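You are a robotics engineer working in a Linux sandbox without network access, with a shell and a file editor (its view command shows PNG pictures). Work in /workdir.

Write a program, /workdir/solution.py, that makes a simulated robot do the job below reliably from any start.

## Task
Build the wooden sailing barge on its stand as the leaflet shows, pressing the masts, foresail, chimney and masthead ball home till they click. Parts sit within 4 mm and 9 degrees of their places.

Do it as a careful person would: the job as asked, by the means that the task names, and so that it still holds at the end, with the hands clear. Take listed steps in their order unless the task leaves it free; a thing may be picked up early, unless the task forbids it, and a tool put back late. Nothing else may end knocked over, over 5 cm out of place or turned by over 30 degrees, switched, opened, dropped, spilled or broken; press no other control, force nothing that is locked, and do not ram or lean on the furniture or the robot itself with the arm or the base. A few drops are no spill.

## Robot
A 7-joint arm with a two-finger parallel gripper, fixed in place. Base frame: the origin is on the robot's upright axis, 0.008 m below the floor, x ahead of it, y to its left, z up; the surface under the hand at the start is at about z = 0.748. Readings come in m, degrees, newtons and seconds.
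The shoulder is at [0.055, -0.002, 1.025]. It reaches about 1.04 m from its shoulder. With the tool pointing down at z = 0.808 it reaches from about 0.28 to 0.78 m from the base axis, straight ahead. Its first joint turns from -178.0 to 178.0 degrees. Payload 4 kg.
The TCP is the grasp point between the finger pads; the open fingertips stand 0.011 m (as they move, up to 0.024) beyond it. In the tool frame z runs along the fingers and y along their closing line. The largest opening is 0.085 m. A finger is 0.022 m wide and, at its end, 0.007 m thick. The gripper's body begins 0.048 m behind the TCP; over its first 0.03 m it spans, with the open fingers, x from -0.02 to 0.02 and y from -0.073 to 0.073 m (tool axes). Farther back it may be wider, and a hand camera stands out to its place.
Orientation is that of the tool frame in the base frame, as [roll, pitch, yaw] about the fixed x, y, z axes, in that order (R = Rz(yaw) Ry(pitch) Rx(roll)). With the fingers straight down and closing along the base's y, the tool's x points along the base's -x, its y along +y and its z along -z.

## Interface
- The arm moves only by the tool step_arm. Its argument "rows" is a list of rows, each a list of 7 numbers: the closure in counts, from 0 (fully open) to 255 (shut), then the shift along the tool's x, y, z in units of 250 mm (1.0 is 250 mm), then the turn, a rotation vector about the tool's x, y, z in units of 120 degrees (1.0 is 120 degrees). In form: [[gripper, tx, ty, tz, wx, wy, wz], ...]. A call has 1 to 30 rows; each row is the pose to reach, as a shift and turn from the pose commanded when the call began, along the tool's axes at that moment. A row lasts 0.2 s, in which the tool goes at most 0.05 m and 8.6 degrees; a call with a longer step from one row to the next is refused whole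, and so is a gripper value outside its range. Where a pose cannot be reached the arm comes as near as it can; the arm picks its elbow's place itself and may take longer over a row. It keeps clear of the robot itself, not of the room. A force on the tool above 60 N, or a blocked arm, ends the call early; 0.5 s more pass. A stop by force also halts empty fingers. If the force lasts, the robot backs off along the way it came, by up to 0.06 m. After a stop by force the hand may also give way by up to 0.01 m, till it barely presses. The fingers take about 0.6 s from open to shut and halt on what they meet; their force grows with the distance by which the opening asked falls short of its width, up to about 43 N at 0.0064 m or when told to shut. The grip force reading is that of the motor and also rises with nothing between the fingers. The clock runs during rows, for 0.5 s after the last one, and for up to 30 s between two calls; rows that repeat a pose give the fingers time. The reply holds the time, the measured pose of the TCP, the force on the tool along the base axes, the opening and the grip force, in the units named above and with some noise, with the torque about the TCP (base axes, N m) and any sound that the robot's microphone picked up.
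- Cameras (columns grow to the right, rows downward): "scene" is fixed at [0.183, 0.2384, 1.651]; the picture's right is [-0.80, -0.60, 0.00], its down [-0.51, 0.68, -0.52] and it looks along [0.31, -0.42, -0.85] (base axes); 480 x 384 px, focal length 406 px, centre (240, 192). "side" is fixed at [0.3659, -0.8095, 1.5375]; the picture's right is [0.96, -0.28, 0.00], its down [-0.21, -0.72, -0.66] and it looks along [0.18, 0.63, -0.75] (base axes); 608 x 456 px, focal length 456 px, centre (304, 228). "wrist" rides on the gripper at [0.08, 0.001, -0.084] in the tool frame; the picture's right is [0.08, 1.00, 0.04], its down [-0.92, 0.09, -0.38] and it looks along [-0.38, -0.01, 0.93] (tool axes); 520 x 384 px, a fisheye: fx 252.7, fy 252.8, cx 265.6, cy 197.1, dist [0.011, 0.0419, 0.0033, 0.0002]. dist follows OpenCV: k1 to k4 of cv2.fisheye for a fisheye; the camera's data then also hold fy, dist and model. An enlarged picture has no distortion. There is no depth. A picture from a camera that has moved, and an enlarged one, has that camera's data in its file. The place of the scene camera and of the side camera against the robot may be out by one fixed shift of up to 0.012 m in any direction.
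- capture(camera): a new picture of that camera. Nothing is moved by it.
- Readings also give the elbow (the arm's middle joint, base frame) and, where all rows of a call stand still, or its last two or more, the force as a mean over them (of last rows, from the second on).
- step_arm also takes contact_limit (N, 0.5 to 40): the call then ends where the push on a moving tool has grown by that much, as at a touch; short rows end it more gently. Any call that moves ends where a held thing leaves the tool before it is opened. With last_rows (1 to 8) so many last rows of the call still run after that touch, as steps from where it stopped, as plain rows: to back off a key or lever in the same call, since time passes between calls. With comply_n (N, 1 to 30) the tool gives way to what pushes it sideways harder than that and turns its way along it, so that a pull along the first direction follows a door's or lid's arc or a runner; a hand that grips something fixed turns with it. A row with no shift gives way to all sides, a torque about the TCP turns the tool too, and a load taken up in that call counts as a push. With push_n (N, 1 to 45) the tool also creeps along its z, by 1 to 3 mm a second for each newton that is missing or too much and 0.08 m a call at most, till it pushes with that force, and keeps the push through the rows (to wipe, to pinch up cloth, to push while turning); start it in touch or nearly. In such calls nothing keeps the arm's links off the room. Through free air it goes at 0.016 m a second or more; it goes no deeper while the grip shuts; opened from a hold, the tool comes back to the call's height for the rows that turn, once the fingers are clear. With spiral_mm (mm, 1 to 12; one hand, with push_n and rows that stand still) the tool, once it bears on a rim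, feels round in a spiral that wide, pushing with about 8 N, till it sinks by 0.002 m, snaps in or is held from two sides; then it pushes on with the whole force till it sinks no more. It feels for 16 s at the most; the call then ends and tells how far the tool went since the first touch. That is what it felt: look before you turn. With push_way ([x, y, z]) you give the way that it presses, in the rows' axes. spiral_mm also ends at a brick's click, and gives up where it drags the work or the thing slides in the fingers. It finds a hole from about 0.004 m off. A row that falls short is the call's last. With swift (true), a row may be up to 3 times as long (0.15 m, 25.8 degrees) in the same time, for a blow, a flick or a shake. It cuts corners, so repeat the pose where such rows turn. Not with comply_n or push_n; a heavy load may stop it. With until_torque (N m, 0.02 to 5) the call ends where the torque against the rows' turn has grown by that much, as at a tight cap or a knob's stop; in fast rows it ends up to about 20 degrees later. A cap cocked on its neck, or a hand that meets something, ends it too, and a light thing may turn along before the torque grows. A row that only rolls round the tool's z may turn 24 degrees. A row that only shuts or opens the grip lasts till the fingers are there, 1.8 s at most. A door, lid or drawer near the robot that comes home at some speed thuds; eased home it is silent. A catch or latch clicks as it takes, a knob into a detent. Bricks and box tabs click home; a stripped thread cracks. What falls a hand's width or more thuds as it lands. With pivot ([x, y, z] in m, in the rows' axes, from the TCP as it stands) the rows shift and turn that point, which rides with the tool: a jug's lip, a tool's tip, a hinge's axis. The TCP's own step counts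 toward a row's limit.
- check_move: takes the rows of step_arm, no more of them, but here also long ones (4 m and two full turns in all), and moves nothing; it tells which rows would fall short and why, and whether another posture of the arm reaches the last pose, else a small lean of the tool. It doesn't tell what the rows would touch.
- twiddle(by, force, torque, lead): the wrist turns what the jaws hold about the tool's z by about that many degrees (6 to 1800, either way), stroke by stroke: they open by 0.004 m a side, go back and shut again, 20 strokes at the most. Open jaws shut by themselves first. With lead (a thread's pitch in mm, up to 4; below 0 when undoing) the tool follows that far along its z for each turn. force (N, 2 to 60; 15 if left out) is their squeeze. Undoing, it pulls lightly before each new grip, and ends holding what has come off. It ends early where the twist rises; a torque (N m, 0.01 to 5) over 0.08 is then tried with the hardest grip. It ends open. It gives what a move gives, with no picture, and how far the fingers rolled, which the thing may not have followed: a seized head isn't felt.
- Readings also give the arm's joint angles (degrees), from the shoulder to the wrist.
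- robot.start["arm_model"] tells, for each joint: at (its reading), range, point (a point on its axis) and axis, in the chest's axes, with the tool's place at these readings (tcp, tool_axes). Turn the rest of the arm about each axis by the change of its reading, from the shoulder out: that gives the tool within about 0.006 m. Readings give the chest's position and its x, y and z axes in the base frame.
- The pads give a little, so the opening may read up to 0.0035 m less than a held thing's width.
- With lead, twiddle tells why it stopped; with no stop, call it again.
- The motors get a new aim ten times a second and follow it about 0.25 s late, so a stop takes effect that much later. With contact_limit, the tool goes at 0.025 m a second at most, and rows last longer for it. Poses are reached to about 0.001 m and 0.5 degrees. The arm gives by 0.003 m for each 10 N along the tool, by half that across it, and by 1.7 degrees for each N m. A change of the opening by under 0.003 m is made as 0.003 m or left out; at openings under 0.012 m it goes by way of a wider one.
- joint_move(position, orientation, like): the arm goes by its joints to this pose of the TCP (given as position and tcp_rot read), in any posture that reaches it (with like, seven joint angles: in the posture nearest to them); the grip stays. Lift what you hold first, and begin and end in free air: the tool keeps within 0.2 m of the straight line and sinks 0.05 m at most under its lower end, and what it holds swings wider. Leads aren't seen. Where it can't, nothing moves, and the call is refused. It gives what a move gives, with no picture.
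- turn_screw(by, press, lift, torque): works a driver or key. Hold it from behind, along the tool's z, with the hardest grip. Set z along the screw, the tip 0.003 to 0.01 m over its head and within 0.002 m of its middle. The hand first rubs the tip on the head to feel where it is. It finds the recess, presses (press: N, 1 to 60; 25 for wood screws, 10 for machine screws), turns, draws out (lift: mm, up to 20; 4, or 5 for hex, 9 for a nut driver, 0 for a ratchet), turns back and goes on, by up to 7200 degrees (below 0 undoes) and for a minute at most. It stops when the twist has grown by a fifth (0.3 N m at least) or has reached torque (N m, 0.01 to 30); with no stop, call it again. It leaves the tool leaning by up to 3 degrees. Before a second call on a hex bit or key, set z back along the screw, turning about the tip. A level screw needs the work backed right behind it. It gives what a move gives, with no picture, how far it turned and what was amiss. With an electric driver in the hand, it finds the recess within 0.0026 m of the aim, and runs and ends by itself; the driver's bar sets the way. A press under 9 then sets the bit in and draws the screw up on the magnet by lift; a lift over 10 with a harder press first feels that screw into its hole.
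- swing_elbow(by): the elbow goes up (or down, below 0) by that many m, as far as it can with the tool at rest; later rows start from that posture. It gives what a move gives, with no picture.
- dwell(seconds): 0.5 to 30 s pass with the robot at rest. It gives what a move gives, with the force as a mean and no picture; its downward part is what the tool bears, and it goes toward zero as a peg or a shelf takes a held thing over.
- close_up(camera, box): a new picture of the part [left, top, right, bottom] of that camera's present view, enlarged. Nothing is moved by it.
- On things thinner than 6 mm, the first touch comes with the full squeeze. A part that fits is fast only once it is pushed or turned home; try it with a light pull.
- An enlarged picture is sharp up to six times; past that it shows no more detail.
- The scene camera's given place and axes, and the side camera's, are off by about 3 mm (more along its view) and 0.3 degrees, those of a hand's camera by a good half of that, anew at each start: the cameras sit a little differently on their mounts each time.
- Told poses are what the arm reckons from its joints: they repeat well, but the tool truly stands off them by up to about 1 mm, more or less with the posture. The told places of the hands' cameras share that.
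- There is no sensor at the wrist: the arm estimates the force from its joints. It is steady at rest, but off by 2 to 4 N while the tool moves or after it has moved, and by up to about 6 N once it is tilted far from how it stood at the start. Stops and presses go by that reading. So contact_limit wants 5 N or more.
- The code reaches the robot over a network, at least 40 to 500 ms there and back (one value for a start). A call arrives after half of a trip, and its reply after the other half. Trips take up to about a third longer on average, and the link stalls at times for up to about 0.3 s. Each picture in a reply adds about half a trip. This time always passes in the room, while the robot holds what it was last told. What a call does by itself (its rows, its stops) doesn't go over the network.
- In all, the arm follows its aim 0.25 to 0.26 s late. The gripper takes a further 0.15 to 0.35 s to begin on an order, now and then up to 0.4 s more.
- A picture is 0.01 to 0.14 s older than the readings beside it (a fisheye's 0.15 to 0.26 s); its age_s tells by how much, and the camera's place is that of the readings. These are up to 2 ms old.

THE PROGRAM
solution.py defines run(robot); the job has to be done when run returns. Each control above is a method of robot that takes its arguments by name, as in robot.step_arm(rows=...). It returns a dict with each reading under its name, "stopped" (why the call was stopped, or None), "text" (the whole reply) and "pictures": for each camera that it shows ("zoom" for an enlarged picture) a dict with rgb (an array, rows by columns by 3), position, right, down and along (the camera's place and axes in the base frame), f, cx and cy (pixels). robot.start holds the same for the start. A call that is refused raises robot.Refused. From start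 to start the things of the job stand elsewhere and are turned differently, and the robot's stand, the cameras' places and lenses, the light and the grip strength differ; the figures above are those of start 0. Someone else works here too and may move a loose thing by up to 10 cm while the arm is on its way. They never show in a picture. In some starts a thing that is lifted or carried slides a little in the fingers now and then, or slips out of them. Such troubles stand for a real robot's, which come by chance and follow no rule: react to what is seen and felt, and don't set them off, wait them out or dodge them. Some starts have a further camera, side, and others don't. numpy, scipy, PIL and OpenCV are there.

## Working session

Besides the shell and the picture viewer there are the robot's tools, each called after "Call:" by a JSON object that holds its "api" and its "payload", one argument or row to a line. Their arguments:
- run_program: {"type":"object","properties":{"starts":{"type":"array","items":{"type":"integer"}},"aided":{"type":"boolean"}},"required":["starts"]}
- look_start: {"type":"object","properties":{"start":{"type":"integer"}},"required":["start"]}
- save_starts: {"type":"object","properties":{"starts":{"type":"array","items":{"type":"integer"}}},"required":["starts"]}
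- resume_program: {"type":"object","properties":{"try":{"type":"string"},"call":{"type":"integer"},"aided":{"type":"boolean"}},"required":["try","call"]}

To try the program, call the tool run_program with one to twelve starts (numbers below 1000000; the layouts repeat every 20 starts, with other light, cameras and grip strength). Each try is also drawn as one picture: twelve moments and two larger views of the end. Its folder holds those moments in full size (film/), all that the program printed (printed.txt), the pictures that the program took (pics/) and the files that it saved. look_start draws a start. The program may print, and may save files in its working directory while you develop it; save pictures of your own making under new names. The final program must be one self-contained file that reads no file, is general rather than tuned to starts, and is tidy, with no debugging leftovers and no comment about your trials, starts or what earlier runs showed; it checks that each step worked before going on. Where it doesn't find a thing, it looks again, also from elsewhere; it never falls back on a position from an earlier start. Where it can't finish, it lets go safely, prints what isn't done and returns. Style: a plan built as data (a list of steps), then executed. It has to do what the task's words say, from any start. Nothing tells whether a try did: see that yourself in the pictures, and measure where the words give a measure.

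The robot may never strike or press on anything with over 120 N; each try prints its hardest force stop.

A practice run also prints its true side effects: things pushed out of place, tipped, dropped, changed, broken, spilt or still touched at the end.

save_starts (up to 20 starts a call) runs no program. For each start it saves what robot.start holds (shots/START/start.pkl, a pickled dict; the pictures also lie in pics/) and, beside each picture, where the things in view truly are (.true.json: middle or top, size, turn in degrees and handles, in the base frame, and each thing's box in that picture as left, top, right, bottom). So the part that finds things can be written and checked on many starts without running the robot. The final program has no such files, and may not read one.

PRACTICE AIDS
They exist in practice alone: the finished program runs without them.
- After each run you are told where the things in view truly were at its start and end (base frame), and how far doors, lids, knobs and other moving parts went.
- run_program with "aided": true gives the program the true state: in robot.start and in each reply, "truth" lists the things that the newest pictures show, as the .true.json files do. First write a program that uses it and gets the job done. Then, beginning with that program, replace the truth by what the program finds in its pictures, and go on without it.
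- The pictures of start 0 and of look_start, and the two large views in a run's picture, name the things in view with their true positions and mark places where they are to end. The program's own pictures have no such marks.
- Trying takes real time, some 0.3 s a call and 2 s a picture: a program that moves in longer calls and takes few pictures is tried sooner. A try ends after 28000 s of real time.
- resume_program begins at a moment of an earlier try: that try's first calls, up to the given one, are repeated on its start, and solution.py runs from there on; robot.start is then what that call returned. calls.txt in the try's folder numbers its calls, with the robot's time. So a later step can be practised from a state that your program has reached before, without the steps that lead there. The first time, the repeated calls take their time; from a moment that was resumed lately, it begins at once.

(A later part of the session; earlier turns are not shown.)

```bash
cd /workdir && cat src/e_bench.py src/f_spot.py
```

```text
# ---------------------------------------------------------------- what stands on the table

class Thing:
    def __init__(self, name, shape, T, score=0.0):
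        self.name, self.shape, self.pose, self.score = name, shape, T, score
        self.seated = False

    def middle(self):
        return apply(self.pose, self.shape.middle)

    def cloud(self):
        return apply(self.pose, self.shape.cloud)


def gap(frame, boxes, points, limit=15.0):
    """The least distance from boxes, given in a frame, to a cloud of points; negative where they cut in."""
    local = apply(inverse(frame), points)
    local = local[((local > boxes[..., 0].min(0) - limit) & (local < boxes[..., 1].max(0) + limit)).all(1)]
    beyond = np.maximum(boxes[:, None, :, 0] - local, local - boxes[:, None, :, 1])
    worst = beyond.max(2)
    near = worst < limit
    return (np.linalg.norm(np.maximum(beyond[near], 0), axis=1) + np.minimum(worst[near], 0)).min(initial=limit)


class Bench:
    """The hull with its board, and the parts whose places are known."""

    def __init__(self, T, scale):
        self.scale = scale
        self.hull = Thing("hull", Shape(hull_pieces(), scale), T)
        self.board = Thing("board", Shape(board_pieces(), scale, 3.0), T)
        self.shapes = {name: Shape(design.pieces, scale) for name, design in KIT.items()}
        self.parts = []
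        self.last_loss = self.at((0, -130, WATER))
        self.table, self.water = self.at((0, 0, TABLE))[2], self.at((0, 0, WATER))[2]
        leaflet = [(x, 140 + 0.3 * h, TABLE + h) for x in range(-230, 265, 12) for h in range(0, 305, 12)]
        self.fixtures = np.concatenate([apply(T, self.board.shape.dots), self.at(leaflet)])

    def at(self, points):
        return apply(self.board.pose, np.multiply(points, self.scale))

    def local(self, points):
        return apply(inverse(self.board.pose), points) / self.scale

    def off_board(self, points):
        """How far points lie outside the board's outline; negative inside."""
        x, y, _ = np.moveaxis(self.local(points), -1, 0)
        return np.max([BOARD[0] - x, x - BOARD[1], BOARD[2] - y, y - BOARD[3]], 0)

    def height(self, points):
        """How high points are above the board or the table under them."""
        return points[..., 2] - np.where(self.off_board(points) < 0, self.water, self.table)

    def things(self, *without):
        return [thing for thing in [self.hull, self.board] + self.parts if thing not in without]

    def blockers(self, *without):
        return [(thing.shape, thing.pose) for thing in self.things(*without)]

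    def obstacles(self, *without):
        return np.concatenate([self.fixtures] + [thing.cloud() for thing in self.things(self.board, *without)])

    def room(self, frame, boxes, points):
        return min(gap(frame, boxes, points), self.height(apply(frame, box_corners(boxes))).min())

    def holder(self, name):
        return self.board.pose @ pose(np.r_[HOLDERS[name][:2], WATER] * self.scale)

    def expect_masts(self):
        """Till they have been seen, the masts are taken to stand in the board's holders."""
        self.parts += [Thing(name, self.shapes[name], self.holder(name)) for name in HOLDERS]

    def loose(self, name):
        return [part for part in self.parts if part.name == name and not part.seated]

    def missing(self):
        return list((Counter(step.part for step in PLAN) - Counter(part.name for part in self.parts)).elements())

    def forget(self, part):
        self.parts.remove(part)
        self.last_loss = np.r_[part.middle()[:2], self.water]

    def boat(self):
        return [self.hull] + [part for part in self.parts if part.seated]

    def host(self, step):
        return next((thing for thing in self.boat() if thing.name == step.host), None)

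    def seat(self, step):
        """Where a step's part belongs: on its host, or where that host is going to be."""
        host = self.host(step)
        base = host.pose if host else self.seat(next(earlier for earlier in PLAN if earlier.part == step.host))
        return base @ pose(np.multiply(step.place, self.scale))


def is_water(rgb):
    hue, saturation, _ = np.moveaxis(cv2.cvtColor(np.float32(rgb) / 255, cv2.COLOR_RGB2HSV), -1, 0)
    return (hue > 150) & (hue < 220) & (saturation > 0.15)


def find_board(view, level):
    """The rough pose of the hull, from the printed water round it, and how well that water shows."""
    cell, count = 6.0, 75
    xs, ys = np.arange(-200, 1500, cell), np.arange(-1100, 1100, cell)
    ground = np.stack([*np.meshgrid(xs, ys), np.full((len(ys), len(xs)), level)], -1)
    pixels = view.project(ground)
    seen = np.float32(view.shows(pixels) * np.where(view.pick(is_water(view.smooth), pixels), 1, -0.5))
    patch = np.stack(np.meshgrid(*[np.arange(-count, count + 1) * cell] * 2), -1)
    best = (0.0, None)
    for yaw in range(0, 360, 2):
        x, y = np.moveaxis(patch @ turn(Z, yaw)[:2, :2], -1, 0)
        outside = np.max([BOARD[0] - x, x - BOARD[1], BOARD[2] - y, y - BOARD[3]], 0) + 10
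        pattern = np.float32(np.select([(abs(x) < 150) & (abs(y) < 50), outside < 0, outside < 40], [-1, 1, -1]))
        _, score, _, (column, row) = cv2.minMaxLoc(cv2.matchTemplate(seen, pattern / abs(pattern).sum(), cv2.TM_CCORR))
        if score > best[0]:
            best = score, pose(ground[row + count, column + count] - WATER * Z, turn(Z, yaw))
    return best


def place_hull(view, T):
    """Tries the hull near a rough pose, and returns where its edges fit the picture best."""
    shape, chart = Shape(hull_pieces()), EdgeChart(view, 3.0 * view.zoom_at(T[:3, 3]))
    shifts = np.array(list(itertools.product(range(-45, 46, 3), range(-45, 46, 3), [0])))
    trials = [chart.best_shift(shape, pose(T[:3, 3] + rise * Z, turn(Z, yaw) @ T[:3, :3]), shifts, 250)
              for yaw in range(-6, 7, 2) for rise in range(-30, 31, 10)]
    fits = [fit_pose(shape, T, [view], trust(50, (0.1, 0.1, 10)), (6, 3, 1.5), most=800)
            for _, T in sorted(trials, key=lambda trial: -trial[0])[:4]]
    return max(((edge_support(shape, T, [view]), T) for T in fits), key=lambda fit: fit[0])


def measure_hull(views, T, scale, mount):
    """Fits the hull's pose, the kit's size and the hand camera's true seat to pictures from several sides."""
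    camera = apply(inverse(views[0].tool), views[0].told[:3, 3])
    spread = np.r_[[50] * 3, np.radians([0.03, 0.03, 10]), 0.04, [2.0] * 3, np.radians([0.2] * 3), [0.4] * 3 * len(views)]
    slips = np.zeros((len(views), 3))
    for reaches in ((8, 4, 2, 1), (3, 1.5, 0.8)):
        shape = Shape(hull_pieces(), scale)
        alone = [fit_pose(shape, T, [view], trust(10, 0.5), reaches, most=1500) for view in views]
        matches = [match_edges(shape, fit, view, 0.6, 2000) if edge_support(shape, fit, [view]) > 0.45 else None
                   for fit, view in zip(alone, views)]
        size = scale
        for _ in range(3):
            known = np.r_[[0] * 6, scale - 1, apply(mount, camera) - camera, np.radians(turn_vector(mount[:3, :3])), slips.ravel()]
            matrix, pull = np.diag(spread ** -2.0), known / spread ** 2
            for k, (view, match) in enumerate(zip(views, matches)):
                if match is not None:
                    points, error, slope = edge_errors(shape, pose(T[:3, 3] + slips[k], T[:3, :3] * scale / size), view, match)
                    weight = edge_weights(match, match.miss, 1.5) * min(0.3, 100 / len(error))
                    lever, axes = points - T[:3, 3], view.tool[:3, :3]
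                    rows = np.c_[slope, np.cross(lever, slope), (lever * slope).sum(1), -slope @ axes,
                                 -np.cross(points - view.eye, slope) @ axes, np.kron(np.eye(len(views))[k], slope)]
                    matrix += rows.T * weight @ rows
                    pull += rows.T @ (weight * error)
            step = -np.linalg.solve(matrix, pull)
            T = pose(T[:3, 3] + step[:3], cv2.Rodrigues(step[3:6])[0] @ T[:3, :3])
            scale *= 1 + step[6]
            mount = shifted(turned_about(mount, apply(mount, camera), cv2.Rodrigues(step[10:13])[0]), step[7:10])
            slips += step[13:].reshape(-1, 3)
            for view in views:
                view.remount(mount)
    return T, scale, mount


# ---------------------------------------------------------------- telling the parts in pictures

# Ranges of hue, saturation and brightness.
COLOURS = {
    "red": ((-25, 12), (0.5, 1), (0.1, 1)),
    "rust": ((-20, 20), (0.35, 1), (0.1, 1)),
    "wood": ((14, 48), (0.33, 1), (0.12, 1)),
    "ochre": ((22, 55), (0.45, 1), (0.12, 1)),
    "green": ((80, 165), (0.17, 1), (0.08, 1)),
    "blue": ((212, 255), (0.35, 1), (0.08, 1)),
    "white": ((-60, 300), (0, 0.25), (0.35, 1)),
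    "black": ((-60, 300), (0, 0.4), (0, 0.36)),
}
SURE, LIKELY = 0.65, 0.42

Blob = namedtuple("Blob", "mask middle radius")


def likeness(rgb, colour):
    """How well pixels pass for one of the kit's colours, from 0 to 1."""
    if colour == "striped":
        return np.maximum(likeness(rgb, "red"), likeness(rgb, "white"))
    hsv = cv2.cvtColor(np.float32(rgb).reshape(1, -1, 3) / 255, cv2.COLOR_RGB2HSV).reshape(np.shape(rgb))
    hsv[..., 0] = (hsv[..., 0] + 60) % 360 - 60
    low, high = np.transpose(COLOURS[colour])
    return np.clip(1 + np.minimum(hsv - low, high - hsv) / (10, 0.12, 0.1), 0, 1).prod(-1)


def colour_support(shape, T, views, blockers=()):
    """The share of a shape's visible skin that has the right colour in the pictures."""
    found = [np.zeros(1)]
    for view in views:
        eye = apply(inverse(T), view.eye)
        index = np.flatnonzero((unit(eye - shape.skin) * shape.normals).sum(1) > 0.4)
        index = index[::len(index) // 150 + 1]
        index = index[~shape.hides(shape.skin[index], eye) & in_sight(apply(T, shape.skin[index]), view, blockers)]
        rgb = view.pick(view.smooth, view.project(apply(T, shape.skin[index])))
        found += [likeness(rgb[shape.colours[index] == colour], colour) for colour in set(shape.colours[index])]
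    return float(np.concatenate(found).mean())


def agreement(shape, T, views, blockers=()):
    return edge_support(shape, T, views, blockers) * min(1.0, 0.3 + colour_support(shape, T, views, blockers))


def alike(name, T):
    """All the poses in which a part looks the same as in this one."""
    return np.array([T @ pose(rotation=turn(Z, 360 * k / KIT[name].turns)) for k in range(KIT[name].turns)])


@functools.lru_cache(maxsize=None)
def rest_turns(name):
    """The rotations in which a part can lie on a level top, the steadiest first."""
    shape = Shape(KIT[name].pieces)
    if not shape.walls:
        return [np.eye(3)]
    grid = shape.middle + np.stack(np.meshgrid(*[np.linspace(-0.5, 0.5, 30)] * 3), -1).reshape(-1, 3) * np.ptp(shape.corners, 0)
    corners = shape.corners - grid[shape.contains(grid)].mean(0)
    stands, rests = [], []
    for face in np.unique(ConvexHull(corners).equations.round(4), axis=0):
        rotation = turn_onto(-face[:3], Z)
        lying = corners @ rotation.T
        foot = cv2.convexHull(np.float32(lying[lying[:, 2] < lying[:, 2].min() + 0.2, :2]))
        stands.append((cv2.pointPolygonTest(foot, (0, 0), True), rotation))
    for margin, rotation in sorted(stands, key=lambda stand: -stand[0]):
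        ups = alike(name, pose(rotation=rotation))[:, 2, :3]
        if margin > -0.4 and all(angle(ups, rest[2]).min() > 20 for rest in rests):
            rests.append(rotation)
    return rests[:3] if KIT[name].turns == ROUND else rests


def yaw_span(name, rest):
    """Over how many degrees a lying part has to be turned before it looks the same again."""
    return 360 / KIT[name].turns if abs(rest[2, 2]) > 0.99 else 360


def find_blobs(bench, view, known, within=None):
    """Masks round the clear edges that belong neither to the board nor to a known thing."""
    zoom = view.zoom_at(view.on_level(view.size / 2, bench.water))
    ground = view.on_level(np.indices(view.size).T, bench.water)
    hue = cv2.cvtColor(view.smooth, cv2.COLOR_RGB2HSV)[..., 0]
    afloat = bench.off_board(ground) < -RIM
    sample = hue[afloat & is_water(view.smooth)]
    water = afloat & (abs(hue - (np.median(sample) if len(sample) else 0)) < 17)
    disc = cv2.getStructuringElement(cv2.MORPH_ELLIPSE, (2 * int(1.5 * zoom) + 1,) * 2)
    explained = cv2.erode(np.uint8(water), disc) | view.covered | np.uint8(bench.local(ground)[..., 1] > 135)
    for inset, z in ((0, TABLE), (0, WATER), (RIM, WATER)):
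        rim = oblong(*np.add(BOARD, (inset, -inset, inset, -inset)))
        rim = np.linspace(rim, np.roll(rim, -1, 0), 30, axis=1).reshape(-1, 2)
        cv2.polylines(explained, [np.int32(view.project(bench.at(at_height(rim, z))))], True, 1, int(4.5 * zoom))
    for thing in known:
        view.paint(explained, [apply(thing.pose, solid) for solid in thing.shape.solids[thing is bench.board:]], 2.5 * zoom)
    edges = (cv2.Canny(np.uint8(view.smooth), 25, 55, L2gradient=True) > 0) & (explained == 0)
    if within is not None:
        edges &= within
    count, labels = cv2.connectedComponents(cv2.dilate(np.uint8(edges), disc, iterations=2))
    pixels, owners = np.argwhere(edges)[:, ::-1], labels[edges]
    blobs = []
    for label in np.flatnonzero(np.bincount(owners, minlength=count) > 25 * zoom):
        outline = cv2.convexHull(np.int32(pixels[owners == label]))
        middle, radius = cv2.minEnclosingCircle(outline)
        if min(cv2.minAreaRect(outline)[1]) > 5.5 * zoom:
            mask = cv2.dilate(cv2.fillConvexPoly(np.zeros_like(explained), outline, 1), disc) > 0
            blobs.append(Blob(mask, view.on_level(middle, bench.water + 8), radius / zoom))
    return blobs


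def guesses(bench, chart, blob, name):
    """Rough poses in which a part may lie with its middle in a blob, the likeliest first."""
    view, shape = chart.view, bench.shapes[name]
    zoom = view.zoom_at(blob.middle)
    stride = max(2, int(1.7 * zoom))
    mask = blob.mask[::stride, ::stride]
    tones, counts = np.unique(shape.colours, return_counts=True)
    tinted = mask * likeness(view.smooth[::stride, ::stride], tones[counts.argmax()].replace("striped", "red"))
    if blob.radius < 0.5 * shape.radius or tinted.sum() * (stride / zoom) ** 2 < 4 * shape.radius:
        return []
    width = int(min(shape.radius, 20) * 1.4 * zoom / stride)
    count, groups = cv2.connectedComponents(np.uint8(mask & (cv2.blur(tinted, (width, width)) > 0.1)))
    found = []
    for group, rest in itertools.product(range(1, count), rest_turns(name)):
        pixels = np.argwhere(groups == group)[:, ::-1] * stride
        spot = view.on_level(pixels.mean(0), bench.water)
        places = view.on_level(pixels, spot[2] - bench.height(spot) - ((shape.corners - shape.middle) @ rest[2]).min())
        middle = places.mean(0)
        turns = [turn(Z, yaw) @ rest for yaw in np.arange(0, yaw_span(name, rest), np.clip(330 / shape.radius, 5, 15))]
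        trials = [chart.best_shift(shape, pose(middle - R @ shape.middle, R), places - middle) for R in turns]
        trials.sort(key=lambda trial: -trial[0])
        found += trials[:1] + [trial for trial in trials if apart(trial[1], trials[0][1])[1] > 40][:1]
    found = [(score * min(1.0, 0.4 + colour_support(shape, T, [view])), T) for score, T in found]
    return [T for score, T in sorted(found, key=lambda trial: -trial[0]) if score > 0.35][:5]


def showing(views, shape, T):
    """The pictures that show most of a shape."""
    return [view for view in views if view.shows(view.project(apply(T, shape.cloud))).mean() > 0.65]


def fit_lying(bench, name, T, views, blockers):
    """Fits a loose part so that it rests on the board or the table, level unless leaning fits better."""
    shape = bench.shapes[name]
    views = showing(views, shape, T)[:3]
    if not views:
        return Thing(name, shape, T)

    def settled(T, tilt):
        for reaches in ((3.0, 2.0), (1.5, 0.8)):
            sight = apply(T, shape.middle) - views[0].eye
            T = shifted(T, -sight / sight[2] * bench.height(apply(T, shape.cloud)).min())
            T = fit_pose(shape, T, views, trust((10, 10, 0.1 + tilt / 15), (tilt, tilt, 15)), reaches, blockers=blockers)
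        afloat = abs(bench.height(apply(T, shape.cloud)).min())
        return Thing(name, shape, T, agreement(shape, T, views, blockers) - 0.02 * afloat)

    ups = np.concatenate([alike(name, pose(rotation=rest))[:, 2, :3] for rest in rest_turns(name)]) @ T[:3, :3].T
    level = settled(turned_about(T, apply(T, shape.middle), turn_onto(ups[ups[:, 2].argmax()], Z)), 0.2)
    leaning = settled(fit_pose(shape, T, views, trust(8, 12), (4.0, 3.0), blockers=blockers), 10)
    on_edge = abs(bench.off_board(leaning.cloud())).min() < 2
    leaning.score -= 0.02 if on_edge else 0.06
    return max(level, leaning, key=lambda part: part.score)


def overlap(a, b):
    """The larger share of either thing that lies in the other's place, seen from above."""
    if np.linalg.norm(a.middle() - b.middle()) > a.shape.radius + b.shape.radius:
        return 0.0
    clouds = [a.cloud()[:, :2], b.cloud()[:, :2]]
    return max((cKDTree(one).query(other)[0] < 2).mean() for one, other in (clouds, clouds[::-1]))


def explain(bench, chart, blob, names, known, views, depth=3):
    """Every likely reading of a blob as a part, and of what is left of it beside the best reading."""
    blockers = [(thing.shape, thing.pose) for thing in known]
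    parts = [fit_lying(bench, name, T, views, blockers) for name in names for T in guesses(bench, chart, blob, name)]
    parts = sorted((part for part in parts if part.score > LIKELY), key=lambda part: -part.score)
    if parts and depth and blob.radius > 15:
        known = known + parts[:1]
        for rest in find_blobs(bench, chart.view, known, blob.mask):
            parts += explain(bench, chart, rest, names, known, views, depth - 1)
    return parts


def choose_readings(parts, names):
    """The best readings that do not contradict each other, each name at most as often as it is listed."""
    found, wanted = [], list(names)
    for part in sorted(parts, key=lambda part: -part.score):
        if part.name in wanted and all(overlap(part, other) < 0.5 for other in found):
            wanted.remove(part.name)
            found.append(part)
    return found
```

```bash
cd /workdir && cat src/g_grasp.py src/h_hand.py src/i_survey.py
```

```text
# ---------------------------------------------------------------- choosing grasps

STANDOFF, LIFT, HOVER = 45.0, 32.0, 6.0
REGRASP_COST = 2.5
ASIDES, DEPTHS = np.arange(-15, 15.1, 1.0), np.arange(-3, 10.1, 1.3)

Grasps = namedtuple("Grasps", "tools widths costs")
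Move = namedtuple("Move", "cost grasp width start opening goal release")


def pad_places(face, cloud, width):
    """For offsets of the fingertips across and along the tool: the share of a face that they cover, if they fit."""
    shares = np.einsum("an,dn->ad", np.clip((11 - abs(face[:, 0] - ASIDES[:, None])) / 3, 0, 1),
                       np.clip((DEPTHS[:, None] - face[:, 2]) / 3, 0, 1)) / len(face)
    for (_, half), (y0, y1), (_, end) in finger_boxes(width + 5):
        x, _, z = cloud[(cloud[:, 1] > y0 - 1.5) & (cloud[:, 1] < y1 + 1.5)].T
        beside = abs(x - ASIDES[:, None]) < half + 1.2
        behind = z - DEPTHS[:, None] < end - fingertip(width) + 1.2
        shares[beside @ behind.T] = 0
    return shares


@functools.lru_cache(maxsize=None)
def grasps_of(name, scale):
    """Tool poses in a part's frame; one costs more the less of its grip's faces the pads cover."""
    cloud, found = Shape(KIT[name].pieces, scale).cloud, []
    for axis, box, cost in KIT[name].grips:
        across = np.abs(axis).argmax()
        frame, box = turn_onto(np.eye(3)[across], axis), np.reshape(box, (3, 2)) * scale
        centre, width = frame @ box.mean(1), np.ptp(box[across])
        face = np.array(list(itertools.product(*np.linspace(*box.T, 15, axis=1)))) @ frame.T - centre
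        face, area = face[abs(face @ axis) < 0.01], np.ptp(box, axis=1).prod() / width
        for swing in np.arange(0, 360, 7.5):
            ahead = turn(axis, swing) @ frame[:, across - 1]
            rotation = np.c_[np.cross(axis, ahead), axis, ahead]
            covered = area * pad_places(face @ rotation, (cloud - centre) @ rotation, width)
            costs = (3.5 * ramp(covered / min(area, 140), 1, 0.18) + 0.4 * (1 - covered / min(area, 240)).clip(0)
                     + ASIDES[:, None] ** 2 / 200 + cost)
            choices = {(costs[:, d].argmin(), d) for d in range(len(DEPTHS))}
            choices |= {((costs[:, d] + 9 * (side * ASIDES < 7)).argmin(), d) for side in (-1, 1) for d in range(1, len(DEPTHS), 3)}
            for (a, d), flip in itertools.product(choices, (0, 180) if KIT[name].turns == 1 else (0,)):
                tool = pose(centre + rotation @ (ASIDES[a], 0, DEPTHS[d] - fingertip(width)), rotation @ turn(Z, flip))
                found += [(tool, width, costs[a, d])] if np.isfinite(costs[a, d]) else []
    return Grasps(*map(np.array, zip(*found)))


def pushes_of(shape):
    """Tool poses in a part's frame with the shut fingertips just over the top of its post."""
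    post = shape.corners[np.hypot(*shape.corners[:, :2].T) < 9]
    tools, costs = [], []
    for yaw, lean, ahead in itertools.product(range(0, 360, 15), range(-30, 31, 10), (0, 4, 8)):
        rotation = turn(Z, yaw) @ turn(Y, lean) @ DOWNWARD
        height = (((post - ahead * X) @ rotation[:, 2]).min() - 2.5) / rotation[2, 2]
        tools.append(pose((ahead, 0, height) - fingertip(0) * rotation[:, 2], rotation))
        costs.append(ahead / 4 + abs(lean) / 20)
    return Grasps(np.array(tools), np.zeros(len(tools)), np.array(costs))


class Reach:
    """What each grasp costs with a part at each of some poses; the room for the hand is checked on demand.

    Without grasps, that of the held part is meant; it gets the slack that was kept in reserve when it was chosen.
    """

    def __init__(self, hand, part, poses, grasps=None, extra=0.0):
        self.hand, self.part, self.poses = hand, part, poses
        self.grasps = grasps or Grasps(inverse(hand.hold)[None], np.array([hand.width]), np.zeros(1))
        self.slack = 0.0 if grasps else SLACK
        points = hand.bench.obstacles(part)
        away = np.linalg.norm(points - apply(poses[0], part.shape.middle), axis=1)
        self.close = points[away < part.shape.radius + 90]
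        self.points = np.concatenate([self.close, thinned(points[away < part.shape.radius + 420], 9.0)])
        self.tools = poses[:, None] @ self.grasps.tools
        slant = angle(self.tools[..., :3, 2], -Z)
        self.costs = np.where(slant > 100, np.inf, (slant / 55) ** 2) + np.reshape(extra, (-1, 1))
        for width in np.unique(self.grasps.widths):
            columns, corners = self.grasps.widths == width, box_corners(hand.boxes(width)).reshape(-1, 3)
            corners = corners[ConvexHull(corners).vertices]
            lowest = (self.tools[:, columns, 2, :3] @ corners.T).min(-1) + self.tools[:, columns, 2, 3]
            self.costs[:, columns] += np.where(lowest < hand.bench.table - self.slack, np.inf, 0)
        tools = self.tools[np.isfinite(self.costs)]
        passing = [tools, tools @ pose((0, 0, -STANDOFF)), pose((0, 0, KIT[part.name].lead + 3 * HOVER)) @ tools]
        self.costs[np.isfinite(self.costs)] += hand.strain(np.array(passing), self.slack).mean(0)
        self.openings = {}

    def settle(self, column):
        """Checks the cheapest pose for a grasp; tells whether it had been checked before."""
        row = self.costs[:, column].argmin()
        if (row, column) in self.openings:
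            return True
        hand, bench, own = self.hand, self.hand.bench, self.part.shape.cloud
        tool, grasp, width = self.tools[row, column], self.grasps.tools[column], self.grasps.widths[column]
        sweep, spare = np.array([(0, 0), (0, 0), (-STANDOFF, 0)]), self.slack / 4
        shut = bench.room(tool, hand.body + sweep, self.points) - 3
        if shut < -11:
            self.costs[row, abs(self.grasps.tools[:, :3, :3] - grasp[:3, :3]).max((1, 2)) < 0.01] = np.inf
            return False
        shut = min(shut, bench.room(tool, finger_boxes(width), self.close), gap(grasp, hand.body + sweep, own))
        options = [(np.inf, 0.0)]
        for play in (6.0, 3.0) if shut + spare >= 1 else ():
            boxes = finger_boxes(width + 2 * play) + sweep
            room = min(shut, bench.room(tool, boxes, self.close))
            if gap(grasp, boxes, own) + spare > 1:
                options.append((2 * ramp(room + spare, 3.5, 1.0) + (6 - play) / 10, width + 2 * play))
                if room >= min(shut, 3.5):
                    break
        cost, self.openings[row, column] = min(options)
        self.costs[row, column] += cost
        return False

    def choice(self, column):
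        row = self.costs[:, column].argmin()
        return self.poses[row], self.openings[row, column]


def cheapest(ends, limit=np.inf):
    """The cheapest move with one grasp that suits both of its ends, or None if none is under the limit."""
    grasps = ends[0].grasps
    total = grasps.costs + sum(end.costs.min(0) for end in ends)
    while total.min() < limit:
        k = total.argmin()
        if all(end.settle(k) for end in ends[::-1]):
            return Move(total[k], grasps.tools[k], grasps.widths[k], *ends[0].choice(k), *ends[-1].choice(k))
        total[k] = grasps.costs[k] + sum(end.costs[:, k].min() for end in ends)
    return None


def lying_poses(hand, part, rests):
    """Poses of a part, in each of some rotations and yaws, on a free spot that the arm reaches easily."""
    bench = hand.bench
    spots = bench.at(list(itertools.product(range(-280, 281, 14), range(-330, -110, 14), [WATER])))
    free = np.minimum(cKDTree(bench.obstacles(part)[:, :2]).query(spots[:, :2])[0], part.shape.radius + 45)
    merit = (free - abs(np.linalg.norm((spots - hand.shoulder)[:, :2], axis=1) - 490) / 8
             - np.linalg.norm(spots - part.middle(), axis=1) / 25 + 8 * (bench.off_board(spots) < 0))
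    poses = [pose(spots[merit.argmax()], turn(Z, yaw) @ rest) @ pose(-part.shape.middle)
             for rest in rests for yaw in np.arange(0, yaw_span(part.name, rest), 45)]
    return np.array([shifted(T, -bench.height(apply(T, part.shape.corners)).min() * Z) for T in poses])


def stopovers(hand, part):
    if part.name in HOLDERS:
        return hand.bench.holder(part.name)[None]
    return lying_poses(hand, part, rest_turns(part.name))


def plan_move(hand, part, seat, near=None, wait=False):
    """The next move towards a seat, and whether it ends there rather than at a stopover for a new grasp.

    Grasps like the tool pose near are preferred. A part that has to wait goes to a stopover in any case.
    """
    grasps = grasps_of(part.name, hand.bench.scale)
    first, start = (None, []) if hand.held else (grasps, [Reach(hand, part, alike(part.name, part.pose), grasps)])
    if near is not None:
        start[0].costs += np.minimum(sum(angle(start[0].tools[..., :3, k], near[:3, k]) for k in (0, 2)) / 80, 0.6)
    direct = None if wait else cheapest(start + [Reach(hand, part, alike(part.name, seat), first)])
    if direct and direct.cost < REGRASP_COST + 2:
        return direct, True
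    stops = stopovers(hand, part)
    takes = [Reach(hand, part, alike(part.name, T), grasps) for T in stops]
    onward, to_go = Reach(hand, part, alike(part.name, seat), grasps), np.full(len(stops), np.inf)
    stops = np.concatenate([again.poses for again in takes])
    for _ in range(3):
        for k, again in enumerate(takes):
            move = cheapest([again, onward], min(onward.costs.min() + 10, to_go[k]))
            to_go[k] = min(to_go[k], move.cost + REGRASP_COST if move else np.inf)
        extra = np.repeat(to_go, KIT[part.name].turns)
        move = cheapest(start + [Reach(hand, part, stops, first, extra)], direct.cost if direct else np.inf)
        if move or direct:
            return move or direct, not move
        onward = Reach(hand, part, stops, grasps, extra)
    raise Trouble("there is no room to grasp it")


# ---------------------------------------------------------------- getting about and looking

class Hand(Arm):
    """The arm with its camera, moving clear of what is on the bench."""

    def __init__(self, robot):
        super().__init__(robot)
        self.lens = robot.start["pictures"]["wrist"]
        self.camera = inverse(self.tool) @ camera_pose(self.lens)
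        self.mount = np.eye(4)
        self.bench = None
        self.held, self.hold, self.width = None, None, 0.0

    def follow(self, poses, **options):
        """Also keeps track of the held part, and notices when it is gone."""
        arrived, part = super().follow(poses, **options), self.held
        if part:
            part.pose = self.tool @ self.hold
            if self.opening < min(3.0, 0.35 * self.width):
                self.held = None
                self.bench.forget(part)
                raise Trouble("it slipped out of the fingers")
        return arrived

    def pinch(self):
        """The point between the fingers' ends."""
        return apply(self.tool, (0, 0, fingertip(self.width) - 6))

    def room(self, tool, points):
        room = self.bench.room(tool, self.boxes(self.opening), points)
        return min(room, self.bench.room(tool @ self.hold, self.held.shape.boxes, points)) if self.held else room

    def leg(self, a, b, stride=42.0):
        """Poses from one polar pose to another, close enough together for a row each."""
        step = b - a
        way = np.linalg.norm([np.radians(step[0]) * max(a[1], b[1]), step[1], step[2]])
        swing = abs(step[0]) + np.linalg.norm(step[3:]) * 1.1
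        return self.from_polar(np.linspace(a, b, int(max(way, swing * 5.2) / stride) + 2))

    def route(self, goal):
        """A low path to the goal that stays in reach and clear of everything, or None."""
        points = self.bench.obstacles(self.held)
        ends = self.polar(self.aim), self.polar(goal)
        needs = [min(10.0, self.room(T, points) - 0.7) for T in (self.aim, goal)]

        def passable(a, b, need):
            poses = self.leg(a, b, 14.0)
            stuck = np.isinf(self.strain(poses, SLACK + 2))
            return (not stuck[stuck.argmin() if a is ends[0] else 0:].any()
                    and all(self.room(T, points) > need for T in poses[1:]))

        for rise, draw_in, lean in sorted(itertools.product((0, 25, 55, 90, 140, 200, 270), (0, 70, 180), (1, 0.5, 0)),
                                          key=lambda way: way[0] + 0.7 * way[1] + 150 * (1 - way[2])):
            top = max(ends[0][2], ends[1][2]) + rise
            a, b = (np.r_[end[0], end[1] + np.clip(480 - end[1], -draw_in, draw_in), top, end[3:5] * lean, end[5]] for end in ends)
            if (passable(ends[0], a, needs[0]) and passable(b, ends[1], needs[1])
                    and passable(a, b, 10.0 if rise else max(5.0, min(needs)))):
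                return np.concatenate([self.leg(p, q)[1:] for p, q in ((ends[0], a), (a, b), (b, ends[1]))])
        return None

    def travel(self, goal):
        for _ in range(3):
            self.raise_elbow()
            path = self.route(goal)
            if path is None:
                break
            if self.follow(path):
                return
            self.unwind()
        raise Trouble("there is no clear way for the arm")

    def unwind(self):
        """Rises into free air and brings the elbow back up."""
        bearing, _, _, _, _, spin = self.polar(self.aim)
        self.move(shifted(self.aim, np.clip(self.bench.table + 280 - self.aim[2, 3], 0, 80) * Z))
        high = self.from_polar([bearing, 400, self.bench.table + 300, 0, 0, np.clip(spin, -90, 90)])[0]
        self.move(pose(high[:3, 3], self.aim[:3, :3]))
        self.jump(high)

    def zoom(self, point, half, patience=3):
        """An enlarged picture that shows half mm to each side of a point, taken with the arm at rest."""
        local = apply(inverse(self.tool @ self.camera), point)
        flat = (local[:2] + half * np.array([(-1, 0), (1, 0), (0, -1), (0, 1)])) / local[2]
        bent = cv2.fisheye.distortPoints(flat[None], np.eye(3), np.array(self.lens["dist"], float))[0]
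        pixels = np.clip(bent * self.lens["f"] + (self.lens["cx"], self.lens["cy"]), 0, np.shape(self.lens["rgb"])[1::-1])
        picture = self.robot.close_up(camera="wrist", box=np.r_[pixels.min(0), pixels.max(0)].tolist())["pictures"]["zoom"]
        before, self.tool = self.tool, camera_pose(picture) @ inverse(self.camera)
        if apart(before, self.tool)[0] > 0.6 and patience:
            return self.zoom(point, half, patience - 1)
        view = View(picture, self.tool, self.mount)
        view.paint(view.covered, apply(self.tool, box_corners(finger_boxes(self.opening))), 1 + view.f / 200)
        return view

    def look(self, point, half, distance, sight=-Z, spin=None):
        """Brings the camera to look at a point, as nearly along the wished line of sight as the arm allows."""
        bearing = self.polar(pose(point, DOWNWARD))[0]
        spin = self.polar(self.aim)[5] if spin is None else spin
        turns = np.array(list(itertools.product([bearing], [0], [0], (-25, 0, 25), range(-60, 21, 10), spin + np.arange(-120, 121, 30))))
        options = []
        for slant, farther in itertools.product((-5, 10, 20), (0, 70, 160)):
            tools = self.from_polar(turns)
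            ray = turn(Y, -slant) @ Z
            tools[:, :3, 3] = point - tools[:, :3, :3] @ (self.camera[:3, 3] + (distance + farther) * ray)
            costs = self.strain(tools) + angle(tools[:, :3, :3] @ ray, sight) / 15 + abs(turns[:, 5] - spin) / 90
            options += zip(costs + farther / 50 + (slant < 0), tools)
        points = self.bench.obstacles(self.held)
        for cost, tool in sorted(options, key=lambda option: option[0])[:600]:
            if np.isfinite(cost) and self.room(tool, points) > 12 and self.route(tool) is not None:
                self.travel(tool)
                return self.zoom(point, half)
        raise Trouble("the camera cannot get there")


# ---------------------------------------------------------------- finding the hull

# Place along the hull, line of sight in the hull's axes, and spin of the hand.
HULL_VIEWS = [(90, (0.6, 0.3, -1), 90), (-90, (-0.3, 0.3, -1), 90), (0, (0, 0.8, -1), 0), (30, (0, 0, -1), 0),
              (-90, (-0.6, 0.3, -1), -90), (90, (0.3, 0.3, -1), -90)]


def find_hull(hand):
    """Finds the board in a fixed camera, then measures the hull closely with the hand's camera."""
    hand.jump(hand.from_polar(np.r_[hand.polar(hand.aim)[:3], 0, 0, 0])[0])
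    level = hand.shoulder[2] - 275
    cameras = [name for name in ("scene", "side") if name in hand.robot.start["pictures"]]
    for bearing, camera in itertools.product((None, 70, -70), cameras):
        if bearing is not None:
            hand.jump(hand.from_polar([bearing, 350, level + 330, 0, 0, 0])[0])
        score, T = find_board(View(hand.robot.capture(camera=camera)["pictures"][camera], np.eye(4)), level)
        if score < 0.25:
            continue
        hand.bench = Bench(shifted(T, 20 * Z), 1.0)
        views = [hand.look(T[:3, 3], 190, 380, spin=0)]
        support, T = place_hull(views[0], T)
        if support > 0.45:
            break
    else:
        raise Trouble("the hull is not to be seen")
    hand.bench, scale = Bench(T, 1.0), 1.0
    hand.bench.expect_masts()
    for x, sight, spin in HULL_VIEWS:
        views.append(hand.look(apply(T, (x, 0, 0)), 85, 230, T[:3, :3] @ sight, spin))
        if len(views) in (2, len(HULL_VIEWS) + 1):
            T, scale, hand.mount = measure_hull(views, T, scale, hand.mount)
    hand.bench = Bench(T, scale)
    hand.bench.expect_masts()
```

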